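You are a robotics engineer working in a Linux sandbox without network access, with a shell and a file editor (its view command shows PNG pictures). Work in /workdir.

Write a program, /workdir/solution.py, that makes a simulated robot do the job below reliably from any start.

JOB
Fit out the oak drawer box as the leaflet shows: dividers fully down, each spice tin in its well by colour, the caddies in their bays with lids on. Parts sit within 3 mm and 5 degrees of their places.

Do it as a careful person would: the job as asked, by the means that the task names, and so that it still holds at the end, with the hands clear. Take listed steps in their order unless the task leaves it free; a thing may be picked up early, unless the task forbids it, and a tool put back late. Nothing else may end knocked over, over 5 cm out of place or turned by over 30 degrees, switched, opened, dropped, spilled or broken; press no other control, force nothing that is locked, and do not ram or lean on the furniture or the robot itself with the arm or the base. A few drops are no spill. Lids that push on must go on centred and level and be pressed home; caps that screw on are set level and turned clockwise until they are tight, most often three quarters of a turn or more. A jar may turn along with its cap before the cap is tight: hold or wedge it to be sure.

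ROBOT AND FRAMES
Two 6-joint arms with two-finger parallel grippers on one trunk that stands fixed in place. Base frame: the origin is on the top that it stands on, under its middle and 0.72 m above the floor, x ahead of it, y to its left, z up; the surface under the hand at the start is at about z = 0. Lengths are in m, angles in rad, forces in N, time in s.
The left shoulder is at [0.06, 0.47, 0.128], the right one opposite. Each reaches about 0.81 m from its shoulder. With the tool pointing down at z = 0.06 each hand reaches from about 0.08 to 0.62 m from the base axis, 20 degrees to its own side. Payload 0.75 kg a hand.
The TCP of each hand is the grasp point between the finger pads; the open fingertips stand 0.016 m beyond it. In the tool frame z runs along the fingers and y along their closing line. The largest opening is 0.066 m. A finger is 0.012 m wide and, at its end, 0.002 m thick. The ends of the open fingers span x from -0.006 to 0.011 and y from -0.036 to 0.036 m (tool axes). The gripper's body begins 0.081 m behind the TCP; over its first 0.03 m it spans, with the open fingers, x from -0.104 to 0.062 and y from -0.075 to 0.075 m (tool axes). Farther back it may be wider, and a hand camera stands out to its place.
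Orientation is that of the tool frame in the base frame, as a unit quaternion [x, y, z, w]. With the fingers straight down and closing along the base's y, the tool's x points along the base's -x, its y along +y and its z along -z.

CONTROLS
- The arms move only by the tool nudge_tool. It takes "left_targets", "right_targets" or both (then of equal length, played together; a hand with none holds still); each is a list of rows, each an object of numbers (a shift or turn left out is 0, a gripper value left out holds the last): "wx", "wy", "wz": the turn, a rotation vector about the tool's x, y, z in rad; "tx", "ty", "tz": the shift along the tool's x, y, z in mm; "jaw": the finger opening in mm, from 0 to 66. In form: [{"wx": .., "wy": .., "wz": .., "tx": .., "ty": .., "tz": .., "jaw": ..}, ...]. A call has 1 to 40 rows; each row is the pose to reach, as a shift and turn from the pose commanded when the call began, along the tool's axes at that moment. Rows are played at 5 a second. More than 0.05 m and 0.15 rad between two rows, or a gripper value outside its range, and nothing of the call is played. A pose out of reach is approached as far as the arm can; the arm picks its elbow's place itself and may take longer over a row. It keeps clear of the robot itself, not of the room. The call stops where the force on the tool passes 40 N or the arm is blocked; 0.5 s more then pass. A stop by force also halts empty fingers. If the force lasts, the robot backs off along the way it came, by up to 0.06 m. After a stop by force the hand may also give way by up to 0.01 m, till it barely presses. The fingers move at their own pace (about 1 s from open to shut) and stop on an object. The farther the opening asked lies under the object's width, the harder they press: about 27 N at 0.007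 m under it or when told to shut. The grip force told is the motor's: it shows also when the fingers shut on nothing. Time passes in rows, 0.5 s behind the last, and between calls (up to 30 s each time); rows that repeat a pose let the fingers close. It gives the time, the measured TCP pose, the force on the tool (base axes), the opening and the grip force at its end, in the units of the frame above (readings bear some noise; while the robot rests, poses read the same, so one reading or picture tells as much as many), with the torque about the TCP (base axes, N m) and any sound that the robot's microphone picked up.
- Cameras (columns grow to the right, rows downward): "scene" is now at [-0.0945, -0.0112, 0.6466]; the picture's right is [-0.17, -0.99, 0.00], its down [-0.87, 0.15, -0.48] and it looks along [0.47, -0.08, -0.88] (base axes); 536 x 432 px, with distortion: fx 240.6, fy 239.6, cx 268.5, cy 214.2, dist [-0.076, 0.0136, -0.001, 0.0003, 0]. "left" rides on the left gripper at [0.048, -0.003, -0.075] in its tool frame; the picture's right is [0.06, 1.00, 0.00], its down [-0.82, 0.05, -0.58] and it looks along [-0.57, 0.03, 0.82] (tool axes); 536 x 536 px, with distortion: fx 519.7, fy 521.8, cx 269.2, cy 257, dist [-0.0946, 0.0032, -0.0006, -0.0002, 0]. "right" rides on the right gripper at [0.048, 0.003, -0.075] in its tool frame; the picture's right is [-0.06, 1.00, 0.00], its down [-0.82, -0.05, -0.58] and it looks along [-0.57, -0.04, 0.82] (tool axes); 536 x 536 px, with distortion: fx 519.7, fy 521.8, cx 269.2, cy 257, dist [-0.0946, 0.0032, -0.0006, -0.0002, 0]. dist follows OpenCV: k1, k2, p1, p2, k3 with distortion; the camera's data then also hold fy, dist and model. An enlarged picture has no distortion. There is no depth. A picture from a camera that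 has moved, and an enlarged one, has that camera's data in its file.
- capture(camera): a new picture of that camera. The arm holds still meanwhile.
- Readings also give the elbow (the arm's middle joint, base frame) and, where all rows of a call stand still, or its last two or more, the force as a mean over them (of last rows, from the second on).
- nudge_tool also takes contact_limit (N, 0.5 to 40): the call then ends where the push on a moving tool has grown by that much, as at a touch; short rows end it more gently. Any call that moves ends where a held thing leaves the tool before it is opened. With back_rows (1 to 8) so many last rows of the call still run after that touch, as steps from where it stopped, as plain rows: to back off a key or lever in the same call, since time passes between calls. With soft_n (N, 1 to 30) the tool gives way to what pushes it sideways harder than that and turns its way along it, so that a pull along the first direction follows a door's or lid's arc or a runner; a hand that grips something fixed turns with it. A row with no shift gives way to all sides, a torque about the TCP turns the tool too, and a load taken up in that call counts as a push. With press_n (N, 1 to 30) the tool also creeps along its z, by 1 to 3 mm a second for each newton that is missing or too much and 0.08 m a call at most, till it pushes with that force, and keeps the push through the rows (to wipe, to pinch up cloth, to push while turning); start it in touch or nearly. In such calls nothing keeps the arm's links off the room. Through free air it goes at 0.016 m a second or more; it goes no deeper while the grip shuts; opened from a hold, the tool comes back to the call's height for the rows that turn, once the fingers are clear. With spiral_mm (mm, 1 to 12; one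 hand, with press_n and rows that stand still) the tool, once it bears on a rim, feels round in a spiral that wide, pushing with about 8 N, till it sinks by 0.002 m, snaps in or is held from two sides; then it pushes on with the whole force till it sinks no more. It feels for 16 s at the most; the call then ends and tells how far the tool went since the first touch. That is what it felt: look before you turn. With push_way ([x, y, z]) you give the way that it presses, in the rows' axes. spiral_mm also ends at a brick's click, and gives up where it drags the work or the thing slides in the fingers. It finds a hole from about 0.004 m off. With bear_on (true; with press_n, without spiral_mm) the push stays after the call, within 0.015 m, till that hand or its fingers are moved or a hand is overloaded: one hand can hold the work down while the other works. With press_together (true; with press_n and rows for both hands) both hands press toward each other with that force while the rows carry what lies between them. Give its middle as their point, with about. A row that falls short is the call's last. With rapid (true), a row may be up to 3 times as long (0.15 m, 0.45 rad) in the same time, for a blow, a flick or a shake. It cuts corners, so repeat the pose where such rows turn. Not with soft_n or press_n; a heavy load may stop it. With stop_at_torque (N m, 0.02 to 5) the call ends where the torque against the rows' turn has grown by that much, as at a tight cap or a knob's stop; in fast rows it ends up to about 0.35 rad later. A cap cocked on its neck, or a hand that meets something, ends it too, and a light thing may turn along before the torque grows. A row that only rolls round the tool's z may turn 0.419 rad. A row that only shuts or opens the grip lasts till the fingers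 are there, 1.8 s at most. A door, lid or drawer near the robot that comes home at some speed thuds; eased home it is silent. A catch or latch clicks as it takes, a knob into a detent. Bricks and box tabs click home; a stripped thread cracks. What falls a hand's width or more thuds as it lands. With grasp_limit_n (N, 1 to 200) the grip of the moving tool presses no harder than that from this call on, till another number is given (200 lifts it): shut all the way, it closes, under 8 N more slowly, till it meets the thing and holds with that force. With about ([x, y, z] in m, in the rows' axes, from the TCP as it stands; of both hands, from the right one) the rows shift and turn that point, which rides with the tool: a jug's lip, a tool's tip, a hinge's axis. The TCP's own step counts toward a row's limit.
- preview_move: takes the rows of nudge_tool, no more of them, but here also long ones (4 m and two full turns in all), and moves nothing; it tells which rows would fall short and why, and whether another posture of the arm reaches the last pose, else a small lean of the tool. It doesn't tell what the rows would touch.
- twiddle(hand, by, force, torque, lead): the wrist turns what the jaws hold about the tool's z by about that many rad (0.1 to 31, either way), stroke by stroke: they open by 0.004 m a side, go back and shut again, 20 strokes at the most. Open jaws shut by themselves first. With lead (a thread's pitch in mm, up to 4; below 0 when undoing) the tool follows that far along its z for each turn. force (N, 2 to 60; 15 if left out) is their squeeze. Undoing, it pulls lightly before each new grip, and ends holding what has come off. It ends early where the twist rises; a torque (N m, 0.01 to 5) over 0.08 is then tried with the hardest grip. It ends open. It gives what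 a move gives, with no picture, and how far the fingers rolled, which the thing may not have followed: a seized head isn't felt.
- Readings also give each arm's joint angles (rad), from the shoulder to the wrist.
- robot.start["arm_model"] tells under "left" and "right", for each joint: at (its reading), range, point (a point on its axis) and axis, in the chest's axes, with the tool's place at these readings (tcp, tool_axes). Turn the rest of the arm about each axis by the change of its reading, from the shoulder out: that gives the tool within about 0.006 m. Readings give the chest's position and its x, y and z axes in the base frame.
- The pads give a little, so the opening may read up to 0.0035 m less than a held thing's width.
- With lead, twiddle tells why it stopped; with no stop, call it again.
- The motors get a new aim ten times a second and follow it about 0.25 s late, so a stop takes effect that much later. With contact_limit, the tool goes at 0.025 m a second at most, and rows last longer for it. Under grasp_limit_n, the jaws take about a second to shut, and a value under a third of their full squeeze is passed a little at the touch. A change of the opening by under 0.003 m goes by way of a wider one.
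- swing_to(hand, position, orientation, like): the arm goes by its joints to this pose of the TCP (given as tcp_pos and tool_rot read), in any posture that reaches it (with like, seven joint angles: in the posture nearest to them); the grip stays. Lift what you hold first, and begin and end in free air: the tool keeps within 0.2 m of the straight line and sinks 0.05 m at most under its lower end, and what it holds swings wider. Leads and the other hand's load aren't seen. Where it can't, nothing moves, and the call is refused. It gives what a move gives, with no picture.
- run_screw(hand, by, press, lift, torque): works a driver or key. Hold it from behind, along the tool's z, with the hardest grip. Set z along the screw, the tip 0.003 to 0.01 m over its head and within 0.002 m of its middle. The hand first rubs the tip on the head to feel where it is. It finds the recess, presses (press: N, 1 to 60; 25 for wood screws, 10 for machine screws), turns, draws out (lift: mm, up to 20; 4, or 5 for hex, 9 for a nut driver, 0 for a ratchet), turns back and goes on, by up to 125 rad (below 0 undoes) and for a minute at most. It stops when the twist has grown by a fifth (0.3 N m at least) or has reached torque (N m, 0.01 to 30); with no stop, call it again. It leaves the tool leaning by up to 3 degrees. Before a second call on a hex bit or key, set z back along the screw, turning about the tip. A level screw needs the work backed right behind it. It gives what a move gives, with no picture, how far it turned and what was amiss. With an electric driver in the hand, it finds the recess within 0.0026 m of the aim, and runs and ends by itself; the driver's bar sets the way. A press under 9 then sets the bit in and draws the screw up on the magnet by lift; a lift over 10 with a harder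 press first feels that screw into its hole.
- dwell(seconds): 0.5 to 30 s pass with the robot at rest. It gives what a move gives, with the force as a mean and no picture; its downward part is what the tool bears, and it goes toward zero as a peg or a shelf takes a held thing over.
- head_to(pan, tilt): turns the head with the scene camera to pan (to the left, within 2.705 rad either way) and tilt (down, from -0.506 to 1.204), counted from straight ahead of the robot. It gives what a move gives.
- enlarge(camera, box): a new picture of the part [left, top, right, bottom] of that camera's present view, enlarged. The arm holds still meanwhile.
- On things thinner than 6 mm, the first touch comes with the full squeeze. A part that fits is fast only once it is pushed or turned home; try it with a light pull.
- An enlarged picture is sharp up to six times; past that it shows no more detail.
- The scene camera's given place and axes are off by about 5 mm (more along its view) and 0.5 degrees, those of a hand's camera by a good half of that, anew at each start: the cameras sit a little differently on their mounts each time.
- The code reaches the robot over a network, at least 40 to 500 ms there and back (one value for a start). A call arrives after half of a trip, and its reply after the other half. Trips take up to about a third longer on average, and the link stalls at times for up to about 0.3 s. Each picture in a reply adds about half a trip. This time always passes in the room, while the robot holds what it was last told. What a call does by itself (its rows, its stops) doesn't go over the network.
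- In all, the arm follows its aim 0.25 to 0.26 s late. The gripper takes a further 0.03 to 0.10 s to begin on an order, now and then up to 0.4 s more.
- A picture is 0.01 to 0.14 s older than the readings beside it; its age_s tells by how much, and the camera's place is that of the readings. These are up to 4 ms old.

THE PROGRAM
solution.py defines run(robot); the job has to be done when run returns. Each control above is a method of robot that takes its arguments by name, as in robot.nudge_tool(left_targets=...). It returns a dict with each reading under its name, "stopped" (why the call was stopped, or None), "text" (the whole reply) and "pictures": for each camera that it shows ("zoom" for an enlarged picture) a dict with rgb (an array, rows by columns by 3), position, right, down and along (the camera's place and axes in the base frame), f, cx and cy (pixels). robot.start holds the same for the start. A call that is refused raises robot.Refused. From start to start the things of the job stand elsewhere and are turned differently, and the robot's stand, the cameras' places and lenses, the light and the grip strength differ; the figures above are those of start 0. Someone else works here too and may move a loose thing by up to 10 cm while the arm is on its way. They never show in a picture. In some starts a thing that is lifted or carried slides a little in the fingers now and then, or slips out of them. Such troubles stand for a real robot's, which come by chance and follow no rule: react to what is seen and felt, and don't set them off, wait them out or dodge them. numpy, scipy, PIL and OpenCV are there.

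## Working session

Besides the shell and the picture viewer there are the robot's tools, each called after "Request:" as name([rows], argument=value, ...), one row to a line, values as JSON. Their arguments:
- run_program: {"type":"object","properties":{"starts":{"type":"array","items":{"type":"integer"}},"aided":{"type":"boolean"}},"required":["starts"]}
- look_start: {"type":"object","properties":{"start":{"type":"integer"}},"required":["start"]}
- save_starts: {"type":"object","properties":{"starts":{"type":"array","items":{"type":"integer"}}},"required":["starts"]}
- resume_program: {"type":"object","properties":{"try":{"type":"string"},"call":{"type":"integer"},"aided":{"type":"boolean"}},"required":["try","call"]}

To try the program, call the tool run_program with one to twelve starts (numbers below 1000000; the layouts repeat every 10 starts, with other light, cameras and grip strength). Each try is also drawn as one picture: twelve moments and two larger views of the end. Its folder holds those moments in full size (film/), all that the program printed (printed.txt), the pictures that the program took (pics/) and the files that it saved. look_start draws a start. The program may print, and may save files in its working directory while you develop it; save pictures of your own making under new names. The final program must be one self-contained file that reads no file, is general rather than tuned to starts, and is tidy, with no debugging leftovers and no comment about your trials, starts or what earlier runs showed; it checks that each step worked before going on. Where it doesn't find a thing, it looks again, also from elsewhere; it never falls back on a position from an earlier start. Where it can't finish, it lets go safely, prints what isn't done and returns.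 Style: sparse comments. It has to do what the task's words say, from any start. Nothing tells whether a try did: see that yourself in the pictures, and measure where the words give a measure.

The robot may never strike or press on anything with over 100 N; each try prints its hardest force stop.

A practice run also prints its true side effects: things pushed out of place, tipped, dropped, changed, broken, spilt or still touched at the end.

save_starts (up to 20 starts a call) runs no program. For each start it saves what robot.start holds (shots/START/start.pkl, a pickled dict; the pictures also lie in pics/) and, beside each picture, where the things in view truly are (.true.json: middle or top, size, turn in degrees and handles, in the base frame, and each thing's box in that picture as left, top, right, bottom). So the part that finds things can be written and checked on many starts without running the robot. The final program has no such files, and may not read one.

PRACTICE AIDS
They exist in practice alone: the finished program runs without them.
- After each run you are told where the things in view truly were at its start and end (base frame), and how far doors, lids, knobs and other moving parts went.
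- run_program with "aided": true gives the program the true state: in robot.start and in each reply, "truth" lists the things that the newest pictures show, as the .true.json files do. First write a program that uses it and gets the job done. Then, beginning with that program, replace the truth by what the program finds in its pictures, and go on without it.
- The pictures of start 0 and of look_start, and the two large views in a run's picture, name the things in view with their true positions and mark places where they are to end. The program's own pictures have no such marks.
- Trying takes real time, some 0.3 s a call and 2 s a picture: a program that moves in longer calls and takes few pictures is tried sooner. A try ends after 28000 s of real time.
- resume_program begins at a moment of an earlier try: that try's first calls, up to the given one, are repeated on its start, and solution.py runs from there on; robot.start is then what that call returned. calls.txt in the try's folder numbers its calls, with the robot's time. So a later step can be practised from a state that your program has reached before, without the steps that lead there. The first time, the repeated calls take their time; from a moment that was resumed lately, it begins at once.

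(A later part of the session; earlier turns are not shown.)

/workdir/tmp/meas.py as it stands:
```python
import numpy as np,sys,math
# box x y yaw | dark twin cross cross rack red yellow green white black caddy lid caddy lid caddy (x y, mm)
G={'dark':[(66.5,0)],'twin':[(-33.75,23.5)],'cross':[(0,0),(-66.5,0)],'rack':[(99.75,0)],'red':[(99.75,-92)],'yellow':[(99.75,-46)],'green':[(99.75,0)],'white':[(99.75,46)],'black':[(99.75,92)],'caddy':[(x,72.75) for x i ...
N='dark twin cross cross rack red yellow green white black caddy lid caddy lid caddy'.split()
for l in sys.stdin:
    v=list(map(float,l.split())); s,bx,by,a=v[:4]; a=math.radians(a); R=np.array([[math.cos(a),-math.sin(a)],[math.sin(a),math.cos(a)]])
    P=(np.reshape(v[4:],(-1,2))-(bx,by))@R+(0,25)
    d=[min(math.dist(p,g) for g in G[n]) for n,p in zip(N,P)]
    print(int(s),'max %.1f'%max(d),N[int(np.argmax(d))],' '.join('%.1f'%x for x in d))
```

Request:
run_program(starts=[864,865,866,867,868,869])

```text
start 864: the program ran to its end; ended at 1256 s after 630 calls; force stops 0; side effects: none; picture: runs/053_start864/film.png
truly, at the start (base frame, m): oak drawer box middle [0.314, -0.133, 0.039], turned -1.0 degrees; dark grooved divider middle [0.355, 0.095, 0.026], turned -90.0 degrees; twin slot divider middle [0.355, 0.135, 0.026], turned 0.0 degrees; cross divider middle [0.355, 0.215, 0.026], turned -90.0 degrees; cross divider middle [0.355, 0.175, 0.026], turned -90.0 degrees; dark spice rack middle [0.355, -0.335, 0.011], turned -90.0 degrees; red paprika tin middle [0.394, -0.416, 0.03], turned -173.0 degrees; yellow turmeric tin middle [0.117, -0.355, 0.03], turned -90.0 degrees; green oregano tin middle [0.228, -0.444, 0.03], turned 81.0 degrees; white salt tin middle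 [0.302, -0.556, 0.03], turned 68.0 degrees; black pepper tin middle [0.187, -0.376, 0.03], turned -43.0 degrees; oak caddy middle [0.56, 0.291, 0.027], turned -136.0 degrees; caddy lid middle [0.448, -0.486, 0.013], turned -86.0 degrees; oak caddy middle [0.406, 0.321, 0.027], turned 55.0 degrees; caddy lid middle [0.438, -0.621, 0.013], turned -91.0 degrees; oak caddy middle [0.203, 0.381, 0.027], turned 146.0 degrees
truly, at the end (base frame, m): oak drawer box middle [0.314, -0.133, 0.039], turned -1.0 degrees; dark grooved divider middle [0.38, -0.16, 0.03], turned -1.0 degrees; twin slot divider middle [0.28, -0.135, 0.03], turned -1.0 degrees; cross divider middle [0.313, -0.159, 0.03], turned -1.0 degrees; cross divider middle [0.247, -0.157, 0.03], turned -1.0 degrees; dark spice rack middle [0.413, -0.161, 0.021], turned 179.0 degrees; red paprika tin middle [0.412, -0.252, 0.04], turned 110.0 degrees; yellow turmeric tin middle [0.413, -0.207, 0.04], turned 164.0 degrees; green oregano tin middle [0.413, -0.16, 0.04], turned 14.0 degrees; white salt tin middle [0.415, -0.114, 0.04], turned 126.0 degrees; black pepper tin middle [0.415, -0.069, 0.04], turned 104.0 degrees; oak caddy middle [0.349, -0.086, 0.037], turned -1.0 degrees; caddy lid middle [0.283, -0.086, 0.071], turned -2.0 degrees; oak caddy middle [0.216, -0.083, 0.037], turned -2.0 degrees; caddy lid middle [0.349, -0.087, 0.071], turned 179.0 degrees; oak caddy middle [0.282, -0.085, 0.037], turned 178.0 degrees
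The drawer box is fitted out.

start 865: the program ran to its end; ended at 1108 s after 629 calls; force stops 0; side effects: none; picture: runs/053_start865/film.png
truly, at the start (base frame, m): oak drawer box middle [0.302, -0.105, 0.039], turned -170.0 degrees; dark grooved divider middle [0.355, 0.095, 0.026], turned -90.0 degrees; twin slot divider middle [0.355, 0.135, 0.026], turned 0.0 degrees; cross divider middle [0.355, 0.215, 0.026], turned -90.0 degrees; cross divider middle [0.355, 0.175, 0.026], turned -90.0 degrees; dark spice rack middle [0.35, -0.344, 0.011], turned -93.0 degrees; red paprika tin middle [0.468, -0.417, 0.03], turned -93.0 degrees; yellow turmeric tin middle [0.266, -0.548, 0.03], turned 158.0 degrees; green oregano tin middle [0.374, -0.424, 0.03], turned -86.0 degrees; white salt tin middle [0.301, -0.459, 0.03], turned 88.0 degrees; black pepper tin middle [0.102, -0.349, 0.03], turned 144.0 degrees; oak caddy middle [0.53, 0.43, 0.027], turned 40.0 degrees; caddy lid middle [0.424, -0.513, 0.013], turned -82.0 degrees; oak caddy middle [0.491, 0.308, 0.027], turned -68.0 degrees; caddy lid middle [0.458, -0.629, 0.013], turned 165.0 degrees; oak caddy middle [0.219, 0.342, 0.027], turned 70.0 degrees
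truly, at the end (base frame, m): oak drawer box middle [0.302, -0.105, 0.039], turned -170.0 degrees; dark grooved divider middle [0.233, -0.091, 0.03], turned -170.0 degrees; twin slot divider middle [0.336, -0.097, 0.03], turned -170.0 degrees; cross divider middle [0.364, -0.068, 0.03], turned -170.0 degrees; cross divider middle [0.298, -0.079, 0.03], turned -170.0 degrees; dark spice rack middle [0.201, -0.097, 0.021], turned -170.0 degrees; red paprika tin middle [0.185, -0.006, 0.04], turned 23.0 degrees; yellow turmeric tin middle [0.192, -0.052, 0.04], turned -132.0 degrees; green oregano tin middle [0.2, -0.097, 0.04], turned -46.0 degrees; white salt tin middle [0.209, -0.142, 0.04], turned 143.0 degrees; black pepper tin middle [0.216, -0.188, 0.04], turned 140.0 degrees; oak caddy middle [0.409, -0.134, 0.037], turned -170.0 degrees; caddy lid middle [0.343, -0.144, 0.071], turned 10.0 degrees; oak caddy middle [0.279, -0.156, 0.037], turned -170.0 degrees; caddy lid middle [0.41, -0.134, 0.071], turned -170.0 degrees; oak caddy middle [0.343, -0.144, 0.037], turned -170.0 degrees
The drawer box is fitted out.

start 866: the program ran to its end; ended at 1495 s after 830 calls; force stops 1, the hardest at 43 N; side effects: none; picture: runs/053_start866/film.png
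truly, at the start (base frame, m): oak drawer box middle [0.265, -0.12, 0.039], turned -90.0 degrees; dark grooved divider middle [0.255, 0.095, 0.026], turned -90.0 degrees; twin slot divider middle [0.255, 0.135, 0.026], turned 0.0 degrees; cross divider middle [0.255, 0.215, 0.026], turned -90.0 degrees; cross divider middle [0.255, 0.175, 0.026], turned -90.0 degrees; dark spice rack middle [0.18, -0.324, 0.011], turned -94.0 degrees; red paprika tin middle [0.368, -0.344, 0.03], turned -88.0 degrees; yellow turmeric tin middle [0.191, -0.516, 0.03], turned 123.0 degrees; green oregano tin middle [0.21, -0.42, 0.03], turned 9.0 degrees; white salt tin middle [0.273, -0.557, 0.03], turned 149.0 degrees; black pepper tin middle [0.018, -0.315, 0.03], turned 109.0 degrees; oak caddy middle [0.059, 0.246, 0.027], turned -118.0 degrees; caddy lid middle [0.305, -0.436, 0.013], turned -59.0 degrees; oak caddy middle [0.44, 0.315, 0.027], turned -66.0 degrees; caddy lid middle [0.37, -0.608, 0.013], turned -158.0 degrees; oak caddy middle [0.27, 0.29, 0.027], turned 119.0 degrees
truly, at the end (base frame, m): oak drawer box middle [0.265, -0.12, 0.039], turned -90.0 degrees; dark grooved divider middle [0.24, -0.186, 0.03], turned -90.0 degrees; twin slot divider middle [0.264, -0.086, 0.03], turned -90.0 degrees; cross divider middle [0.241, -0.119, 0.03], turned -90.0 degrees; cross divider middle [0.24, -0.053, 0.03], turned -90.0 degrees; dark spice rack middle [0.241, -0.218, 0.021], turned 90.0 degrees; red paprika tin middle [0.149, -0.218, 0.04], turned -87.0 degrees; yellow turmeric tin middle [0.195, -0.218, 0.04], turned -87.0 degrees; green oregano tin middle [0.241, -0.219, 0.04], turned 115.0 degrees; white salt tin middle [0.287, -0.218, 0.04], turned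 120.0 degrees; black pepper tin middle [0.333, -0.219, 0.04], turned 34.0 degrees; oak caddy middle [0.314, -0.152, 0.037], turned -90.0 degrees; caddy lid middle [0.314, -0.021, 0.071], turned -90.0 degrees; oak caddy middle [0.314, -0.021, 0.037], turned -90.0 degrees; caddy lid middle [0.314, -0.152, 0.071], turned -90.0 degrees; oak caddy middle [0.314, -0.086, 0.037], turned -90.0 degrees
rack: it did not go in
rack: it is not where it was
rack: stopped in row 6 (right hand): the force on the tool passed its limit at 43 N (the readings are from after the stop)
rack: it is not where it was
The drawer box is fitted out.

start 867: the program ran to its end; ended at 1241 s after 614 calls; force stops 0; side effects: none; picture: runs/053_start867/film.png
truly, at the start (base frame, m): oak drawer box middle [0.337, -0.098, 0.039], turned -92.0 degrees; dark grooved divider middle [0.355, 0.095, 0.026], turned -90.0 degrees; twin slot divider middle [0.355, 0.135, 0.026], turned 0.0 degrees; cross divider middle [0.355, 0.215, 0.026], turned -90.0 degrees; cross divider middle [0.355, 0.175, 0.026], turned -90.0 degrees; dark spice rack middle [0.3, -0.311, 0.012], turned -88.0 degrees; red paprika tin middle [0.46, -0.351, 0.03], turned -119.0 degrees; yellow turmeric tin middle [0.218, -0.517, 0.03], turned -23.0 degrees; green oregano tin middle [0.386, -0.387, 0.03], turned -72.0 degrees; white salt tin middle [0.358, -0.478, 0.03], turned -145.0 degrees; black pepper tin middle [0.29, -0.492, 0.03], turned 109.0 degrees; oak caddy middle [0.288, 0.284, 0.027], turned -103.0 degrees; caddy lid middle [0.468, -0.48, 0.013], turned -73.0 degrees; oak caddy middle [0.541, 0.354, 0.027], turned 19.0 degrees; caddy lid middle [0.316, -0.63, 0.013], turned -168.0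 degrees; oak caddy middle [0.308, 0.445, 0.027], turned 31.0 degrees
truly, at the end (base frame, m): oak drawer box middle [0.337, -0.098, 0.039], turned -92.0 degrees; dark grooved divider middle [0.309, -0.164, 0.03], turned -93.0 degrees; twin slot divider middle [0.337, -0.064, 0.03], turned -92.0 degrees; cross divider middle [0.312, -0.098, 0.03], turned -92.0 degrees; cross divider middle [0.314, -0.031, 0.03], turned -92.0 degrees; dark spice rack middle [0.308, -0.196, 0.021], turned -93.0 degrees; red paprika tin middle [0.217, -0.192, 0.04], turned -106.0 degrees; yellow turmeric tin middle [0.263, -0.195, 0.04], turned 124.0 degrees; green oregano tin middle [0.309, -0.197, 0.04], turned 45.0 degrees; white salt tin middle [0.354, -0.199, 0.04], turned -13.0 degrees; black pepper tin middle [0.4, -0.201, 0.04], turned 150.0 degrees; oak caddy middle [0.387, -0.067, 0.037], turned 88.0 degrees; caddy lid middle [0.387, -0.067, 0.071], turned -92.0 degrees; oak caddy middle [0.39, -0.001, 0.037], turned -92.0 degrees; caddy lid middle [0.384, -0.133, 0.071], turned -92.0 degrees; oak caddy middle [0.384, -0.133, 0.037], turned -92.0 degrees
black tin: it is not where it was
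The drawer box is fitted out.

start 868: the program ran to its end; ended at 1122 s after 619 calls; force stops 0; side effects: none; picture: runs/053_start868/film.png
truly, at the start (base frame, m): oak drawer box middle [0.35, -0.123, 0.039], turned 174.0 degrees; dark grooved divider middle [0.355, 0.095, 0.026], turned -90.0 degrees; twin slot divider middle [0.355, 0.135, 0.026], turned 0.0 degrees; cross divider middle [0.355, 0.215, 0.026], turned -90.0 degrees; cross divider middle [0.355, 0.175, 0.026], turned -90.0 degrees; dark spice rack middle [0.347, -0.35, 0.011], turned -88.0 degrees; red paprika tin middle [0.443, -0.422, 0.03], turned -104.0 degrees; yellow turmeric tin middle [0.162, -0.36, 0.03], turned -43.0 degrees; green oregano tin middle [0.368, -0.456, 0.03], turned -85.0 degrees; white salt tin middle [0.327, -0.565, 0.03], turned 139.0 degrees; black pepper tin middle [0.249, -0.481, 0.03], turned 9.0 degrees; oak caddy middle [0.085, 0.297, 0.027], turned 6.0 degrees; caddy lid middle [0.424, -0.549, 0.013], turned 158.0 degrees; oak caddy middle [0.597, 0.25, 0.027], turned 44.0 degrees; caddy lid middle [0.452, -0.672, 0.013], turned 155.0 degrees; oak caddy middle [0.455, 0.315, 0.027], turned 5.0 degrees
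truly, at the end (base frame, m): oak drawer box middle [0.35, -0.123, 0.039], turned 174.0 degrees; dark grooved divider middle [0.286, -0.091, 0.03], turned 174.0 degrees; twin slot divider middle [0.383, -0.124, 0.03], turned 174.0 degrees; cross divider middle [0.418, -0.105, 0.03], turned 174.0 degrees; cross divider middle [0.352, -0.098, 0.03], turned 174.0 degrees; dark spice rack middle [0.253, -0.087, 0.021], turned 174.0 degrees; red paprika tin middle [0.263, 0.004, 0.04], turned 56.0 degrees; yellow turmeric tin middle [0.257, -0.042, 0.04], turned -49.0 degrees; green oregano tin middle [0.253, -0.087, 0.04], turned -45.0 degrees; white salt tin middle [0.249, -0.132, 0.04], turned -152.0 degrees; black pepper tin middle [0.244, -0.178, 0.04], turned 64.0 degrees; oak caddy middle [0.444, -0.179, 0.037], turned -6.0 degrees; caddy lid middle [0.445, -0.178, 0.071], turned 174.0 degrees; oak caddy middle [0.378, -0.173, 0.037], turned -6.0 degrees; caddy lid middle [0.378, -0.174, 0.071], turned 174.0 degrees; oak caddy middle [0.313, -0.165, 0.037], turned 174.0 degrees
The drawer box is fitted out.

start 869: the program ran to its end; ended at 1130 s after 601 calls; force stops 0; side effects: none; picture: runs/053_start869/film.png
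truly, at the start (base frame, m): oak drawer box middle [0.282, -0.008, 0.039], turned -77.0 degrees; dark grooved divider middle [0.355, 0.195, 0.026], turned -90.0 degrees; twin slot divider middle [0.355, 0.235, 0.026], turned 0.0 degrees; cross divider middle [0.355, 0.315, 0.026], turned -90.0 degrees; cross divider middle [0.355, 0.275, 0.026], turned -90.0 degrees; dark spice rack middle [0.231, -0.243, 0.011], turned -87.0 degrees; red paprika tin middle [0.427, -0.317, 0.03], turned 14.0 degrees; yellow turmeric tin middle [0.221, -0.328, 0.03], turned 180.0 degrees; green oregano tin middle [0.359, -0.364, 0.03], turned -95.0 degrees; white salt tin middle [0.259, -0.402, 0.03], turned -87.0 degrees; black pepper tin middle [0.281, -0.329, 0.03], turned -92.0 degrees; oak caddy middle [0.479, 0.551, 0.027], turned 1.0 degrees; caddy lid middle [0.466, -0.419, 0.013], turned -89.0 degrees; oak caddy middle [0.559, -0.024, 0.027], turned -46.0 degrees; caddy lid middle [0.343, -0.547, 0.013], turned -137.0 degrees; oak caddy middle [0.251, 0.524, 0.027], turned 177.0 degrees
truly, at the end (base frame, m): oak drawer box middle [0.282, -0.008, 0.039], turned -77.0 degrees; dark grooved divider middle [0.273, -0.079, 0.03], turned -77.0 degrees; twin slot divider middle [0.272, 0.024, 0.03], turned -77.0 degrees; cross divider middle [0.242, 0.05, 0.03], turned -77.0 degrees; cross divider middle [0.257, -0.014, 0.03], turned -77.0 degrees; dark spice rack middle [0.282, -0.111, 0.021], turned -76.0 degrees; red paprika tin middle [0.192, -0.133, 0.04], turned 28.0 degrees; yellow turmeric tin middle [0.236, -0.121, 0.04], turned -32.0 degrees; green oregano tin middle [0.281, -0.11, 0.04], turned 38.0 degrees; white salt tin middle [0.326, -0.099, 0.04], turned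 46.0 degrees; black pepper tin middle [0.37, -0.089, 0.04], turned 116.0 degrees; oak caddy middle [0.305, 0.1, 0.037], turned 104.0 degrees; caddy lid middle [0.336, -0.029, 0.071], turned -76.0 degrees; oak caddy middle [0.322, 0.035, 0.037], turned 103.0 degrees; caddy lid middle [0.305, 0.1, 0.071], turned 103.0 degrees; oak caddy middle [0.336, -0.029, 0.037], turned 104.0 degrees
The drawer box is fitted out.
```

```bash
cd /workdir && python tmp/ends.py 052; cp tmp/a.png tmp/b.png; python tmp/ends.py 053; cat tmp/ends.py; head -2 tmp/end043.txt; cmp solution.py tmp/solution_v14.py
```

```text
import cv2,numpy as np,glob,sys,json
o=[]
for r in sorted(glob.glob(f'runs/{sys.argv[1]}_*')):
    fs=[f for f in sorted(glob.glob(r+'/pics/*zoom.png'),key=lambda f:int(f.split('/')[-1].split('_')[0]))[-4:] if json.load(open(f[:-4]+'.json'))['position'][2]>.55]
    im=cv2.resize(cv2.imread(fs[-1]),(400,322)); im=np.clip(im*(110/im.mean()),0,255).astype(np.uint8); cv2.putText(im,r.split('start')[1],(3,18),0,.7,(0,255,255),2); o.append(im)
o+=[0*o[0]]*(-len(o)%4)
cv2.imwrite('tmp/a.png',np.vstack([np.hstack(o[i:i+4]) for i in range(0,len(o),4)]))
640 354 -122 -89 330 -188 352 -88 329 -122 327 -56 331 -222 239 -223 285 -222 330 -222 375 -221 422 -221 401 -87 401 -87 402 -154 401 -155 399 -21
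641 271 -120 -96 239 -183 273 -86 247 -117 254 -51 235 -215 145 -205 190 -210 236 -215 281 -220 327 -226 330 -25 316 -156 315 -156 322 -92 322 -91
```

```bash
cd /workdir && cat > tmp/end053.txt <<'E'
860 353 -121 -89 330 -188 351 -87 329 -121 327 -55 331 -222 239 -223 285 -222 331 -222 377 -220 423 -219 401 -86 403 -153 399 -20 401 -86 402 -153
861 232 -88 -97 198 -150 234 -54 207 -85 215 -19 195 -183 103 -171 149 -177 195 -182 240 -188 286 -194 275 -126 291 5 291 5 275 -126 284 -61
862 306 -14 -87 284 -82 302 20 280 -16 277 51 286 -115 195 -120 240 -118 287 -114 332 -111 379 -111 355 -45 352 22 348 88 348 88 351 22
863 342 -33 -92 315 -98 342 1 318 -32 320 35 315 -130 223 -128 268 -128 314 -130 360 -131 406 -134 388 -67 389 -67 392 1 392 1 393 67
864 314 -133 -1 380 -160 280 -135 313 -159 247 -157 413 -161 412 -252 413 -207 413 -160 415 -114 415 -69 349 -86 283 -86 216 -83 349 -87 282 -85
865 302 -105 -170 233 -91 336 -97 364 -68 298 -79 201 -97 185 -6 192 -52 200 -97 209 -142 216 -188 409 -134 343 -144 279 -156 410 -134 343 -144
866 265 -120 -90 240 -186 264 -86 241 -119 240 -53 241 -218 149 -218 195 -218 241 -219 287 -218 333 -219 314 -152 314 -21 314 -21 314 -152 314 -86
867 337 -98 -92 309 -164 337 -64 312 -98 314 -31 308 -196 217 -192 263 -195 309 -197 354 -199 400 -201 387 -67 387 -67 390 -1 384 -133 384 -133
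868 350 -123 174 286 -91 383 -124 418 -105 352 -98 253 -87 263 4 257 -42 253 -87 249 -132 244 -178 444 -179 445 -178 378 -173 378 -174 313 -165
869 282 -8 -77 273 -79 272 24 242 50 257 -14 282 -111 192 -133 236 -121 281 -110 326 -99 370 -89 305 100 336 -29 322 35 305 100 336 -29
754 314 -133 -1 380 -160 280 -134 313 -158 247 -157 414 -161 412 -253 413 -207 415 -161 416 -114 417 -68 281 -85 349 -86 216 -84 282 -86 349 -87
E
python tmp/meas.py < tmp/end053.txt; python -c "
import cv2,numpy as np
cv2.imwrite('tmp/c.png',np.vstack([cv2.imread('tmp/b.png'),cv2.imread('tmp/a.png')]))"; grep -nc "truth\|imwrite\|pickle" solution.py
```

```text
860 max 1.7 lid 0.8 0.3 1.1 0.2 1.5 1.3 1.2 1.5 1.3 1.4 1.2 1.7 0.4 1.2 0.8
861 max 2.0 green 1.4 0.7 0.2 0.3 1.0 1.9 1.4 2.0 1.7 1.2 0.9 0.6 0.6 0.9 0.6
862 max 1.5 white 0.6 0.8 1.2 0.6 0.3 0.7 0.7 1.2 1.5 1.2 0.5 0.3 0.5 0.5 1.0
863 max 2.7 caddy 0.7 0.4 1.0 0.9 2.3 1.5 2.3 1.9 2.5 1.2 1.1 1.0 2.7 2.7 2.0
864 max 1.9 lid 0.8 1.1 1.2 0.2 1.3 0.4 1.4 0.4 0.9 1.3 0.9 1.9 1.0 1.5 0.5
865 max 2.3 caddy 1.2 1.2 1.2 1.4 1.7 1.9 0.7 0.9 1.9 0.7 0.8 2.3 2.3 1.6 2.3
866 max 2.0 red 0.5 0.6 1.4 0.5 2.0 2.0 2.0 1.2 2.0 1.2 1.8 1.5 1.5 1.8 1.5
867 max 2.1 caddy 0.8 0.4 0.9 0.5 1.0 1.7 0.5 0.5 0.8 1.1 1.3 1.3 2.1 0.5 0.5
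868 max 3.0 lid 0.5 1.3 0.8 0.6 0.8 0.2 1.2 0.8 1.5 1.2 1.9 3.0 1.0 0.1 2.3
869 max 2.2 red 0.7 1.1 1.4 0.7 1.9 2.2 0.8 1.2 1.8 1.2 1.1 0.7 1.0 1.1 0.7
754 max 2.1 green 0.8 0.2 0.6 0.2 1.4 1.3 1.4 2.1 1.9 2.1 0.7 0.9 1.0 1.4 1.5
0
```

View /workdir/tmp/c.png

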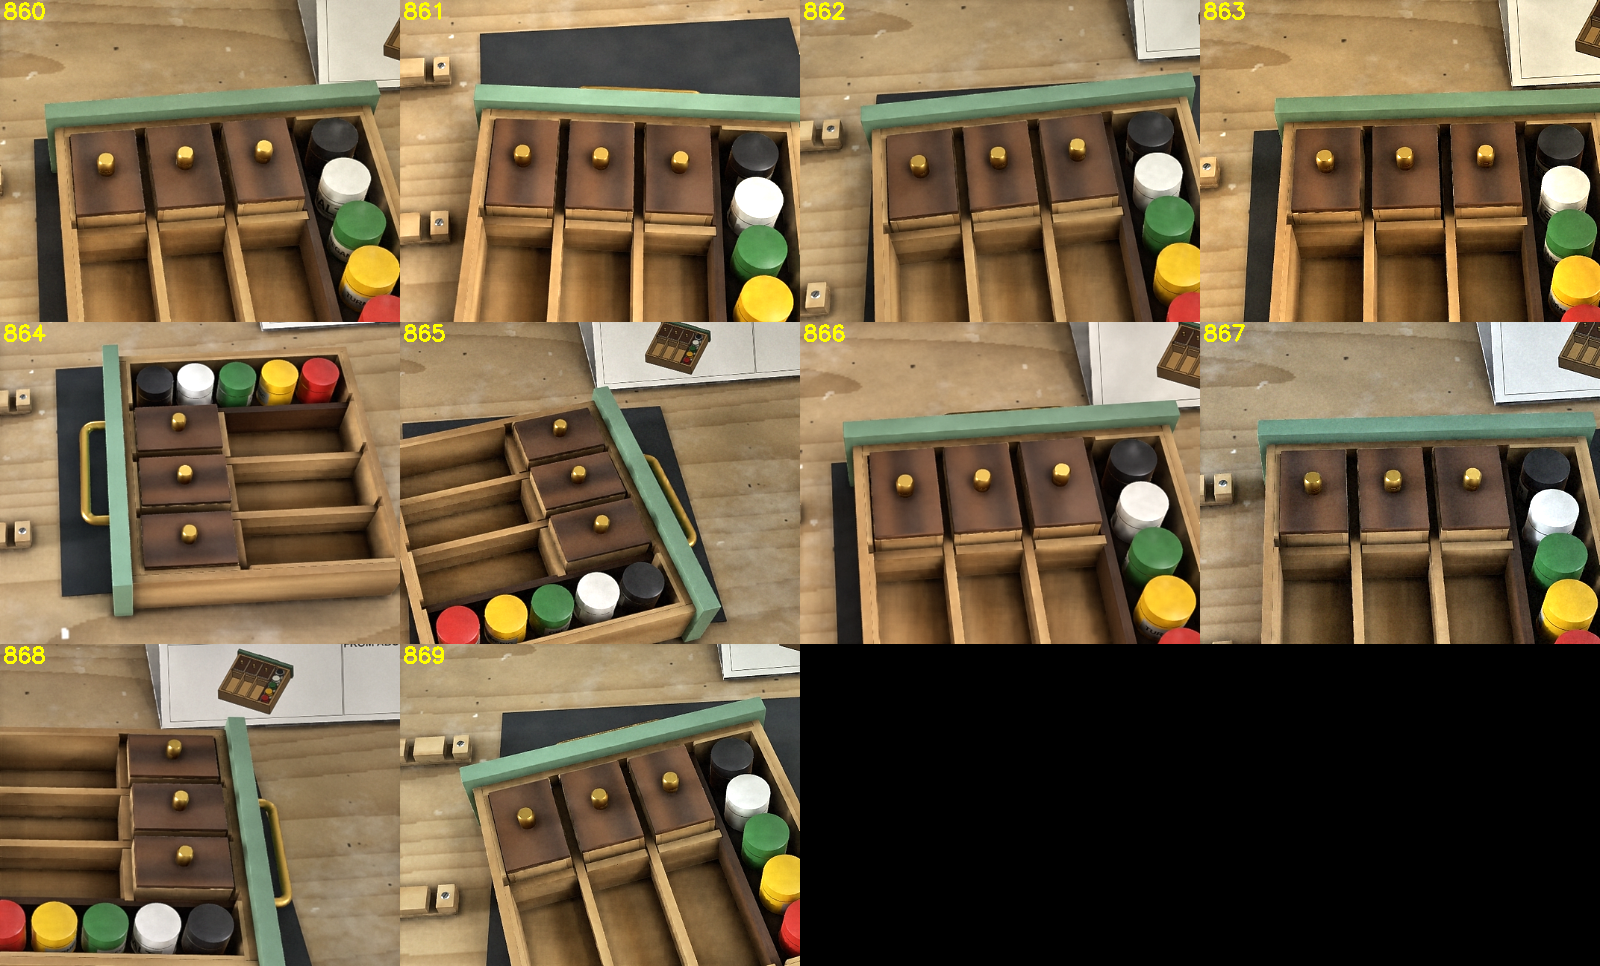

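```bash
cd /workdir && python -c "
import cv2,numpy as np
cv2.imwrite('tmp/c.png',np.vstack([cv2.imread('runs/052_start861/film.png')[:400],cv2.imread('runs/053_start866/film.png')[:600]]))"; cmp solution.py runs/053_start869/solution.py && echo same
```

```text
same
```

View /workdir/tmp/c.png

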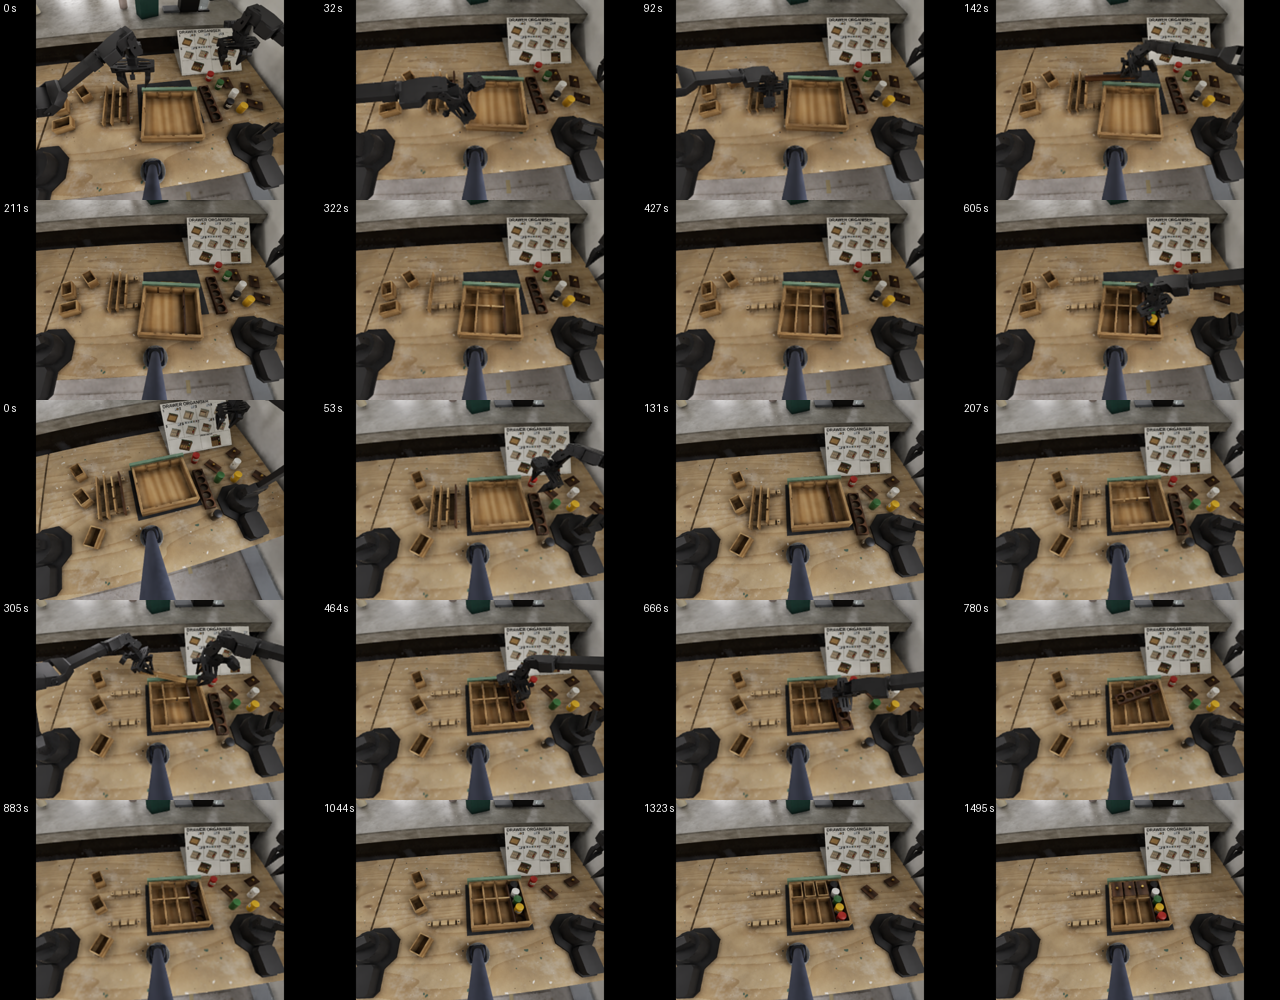

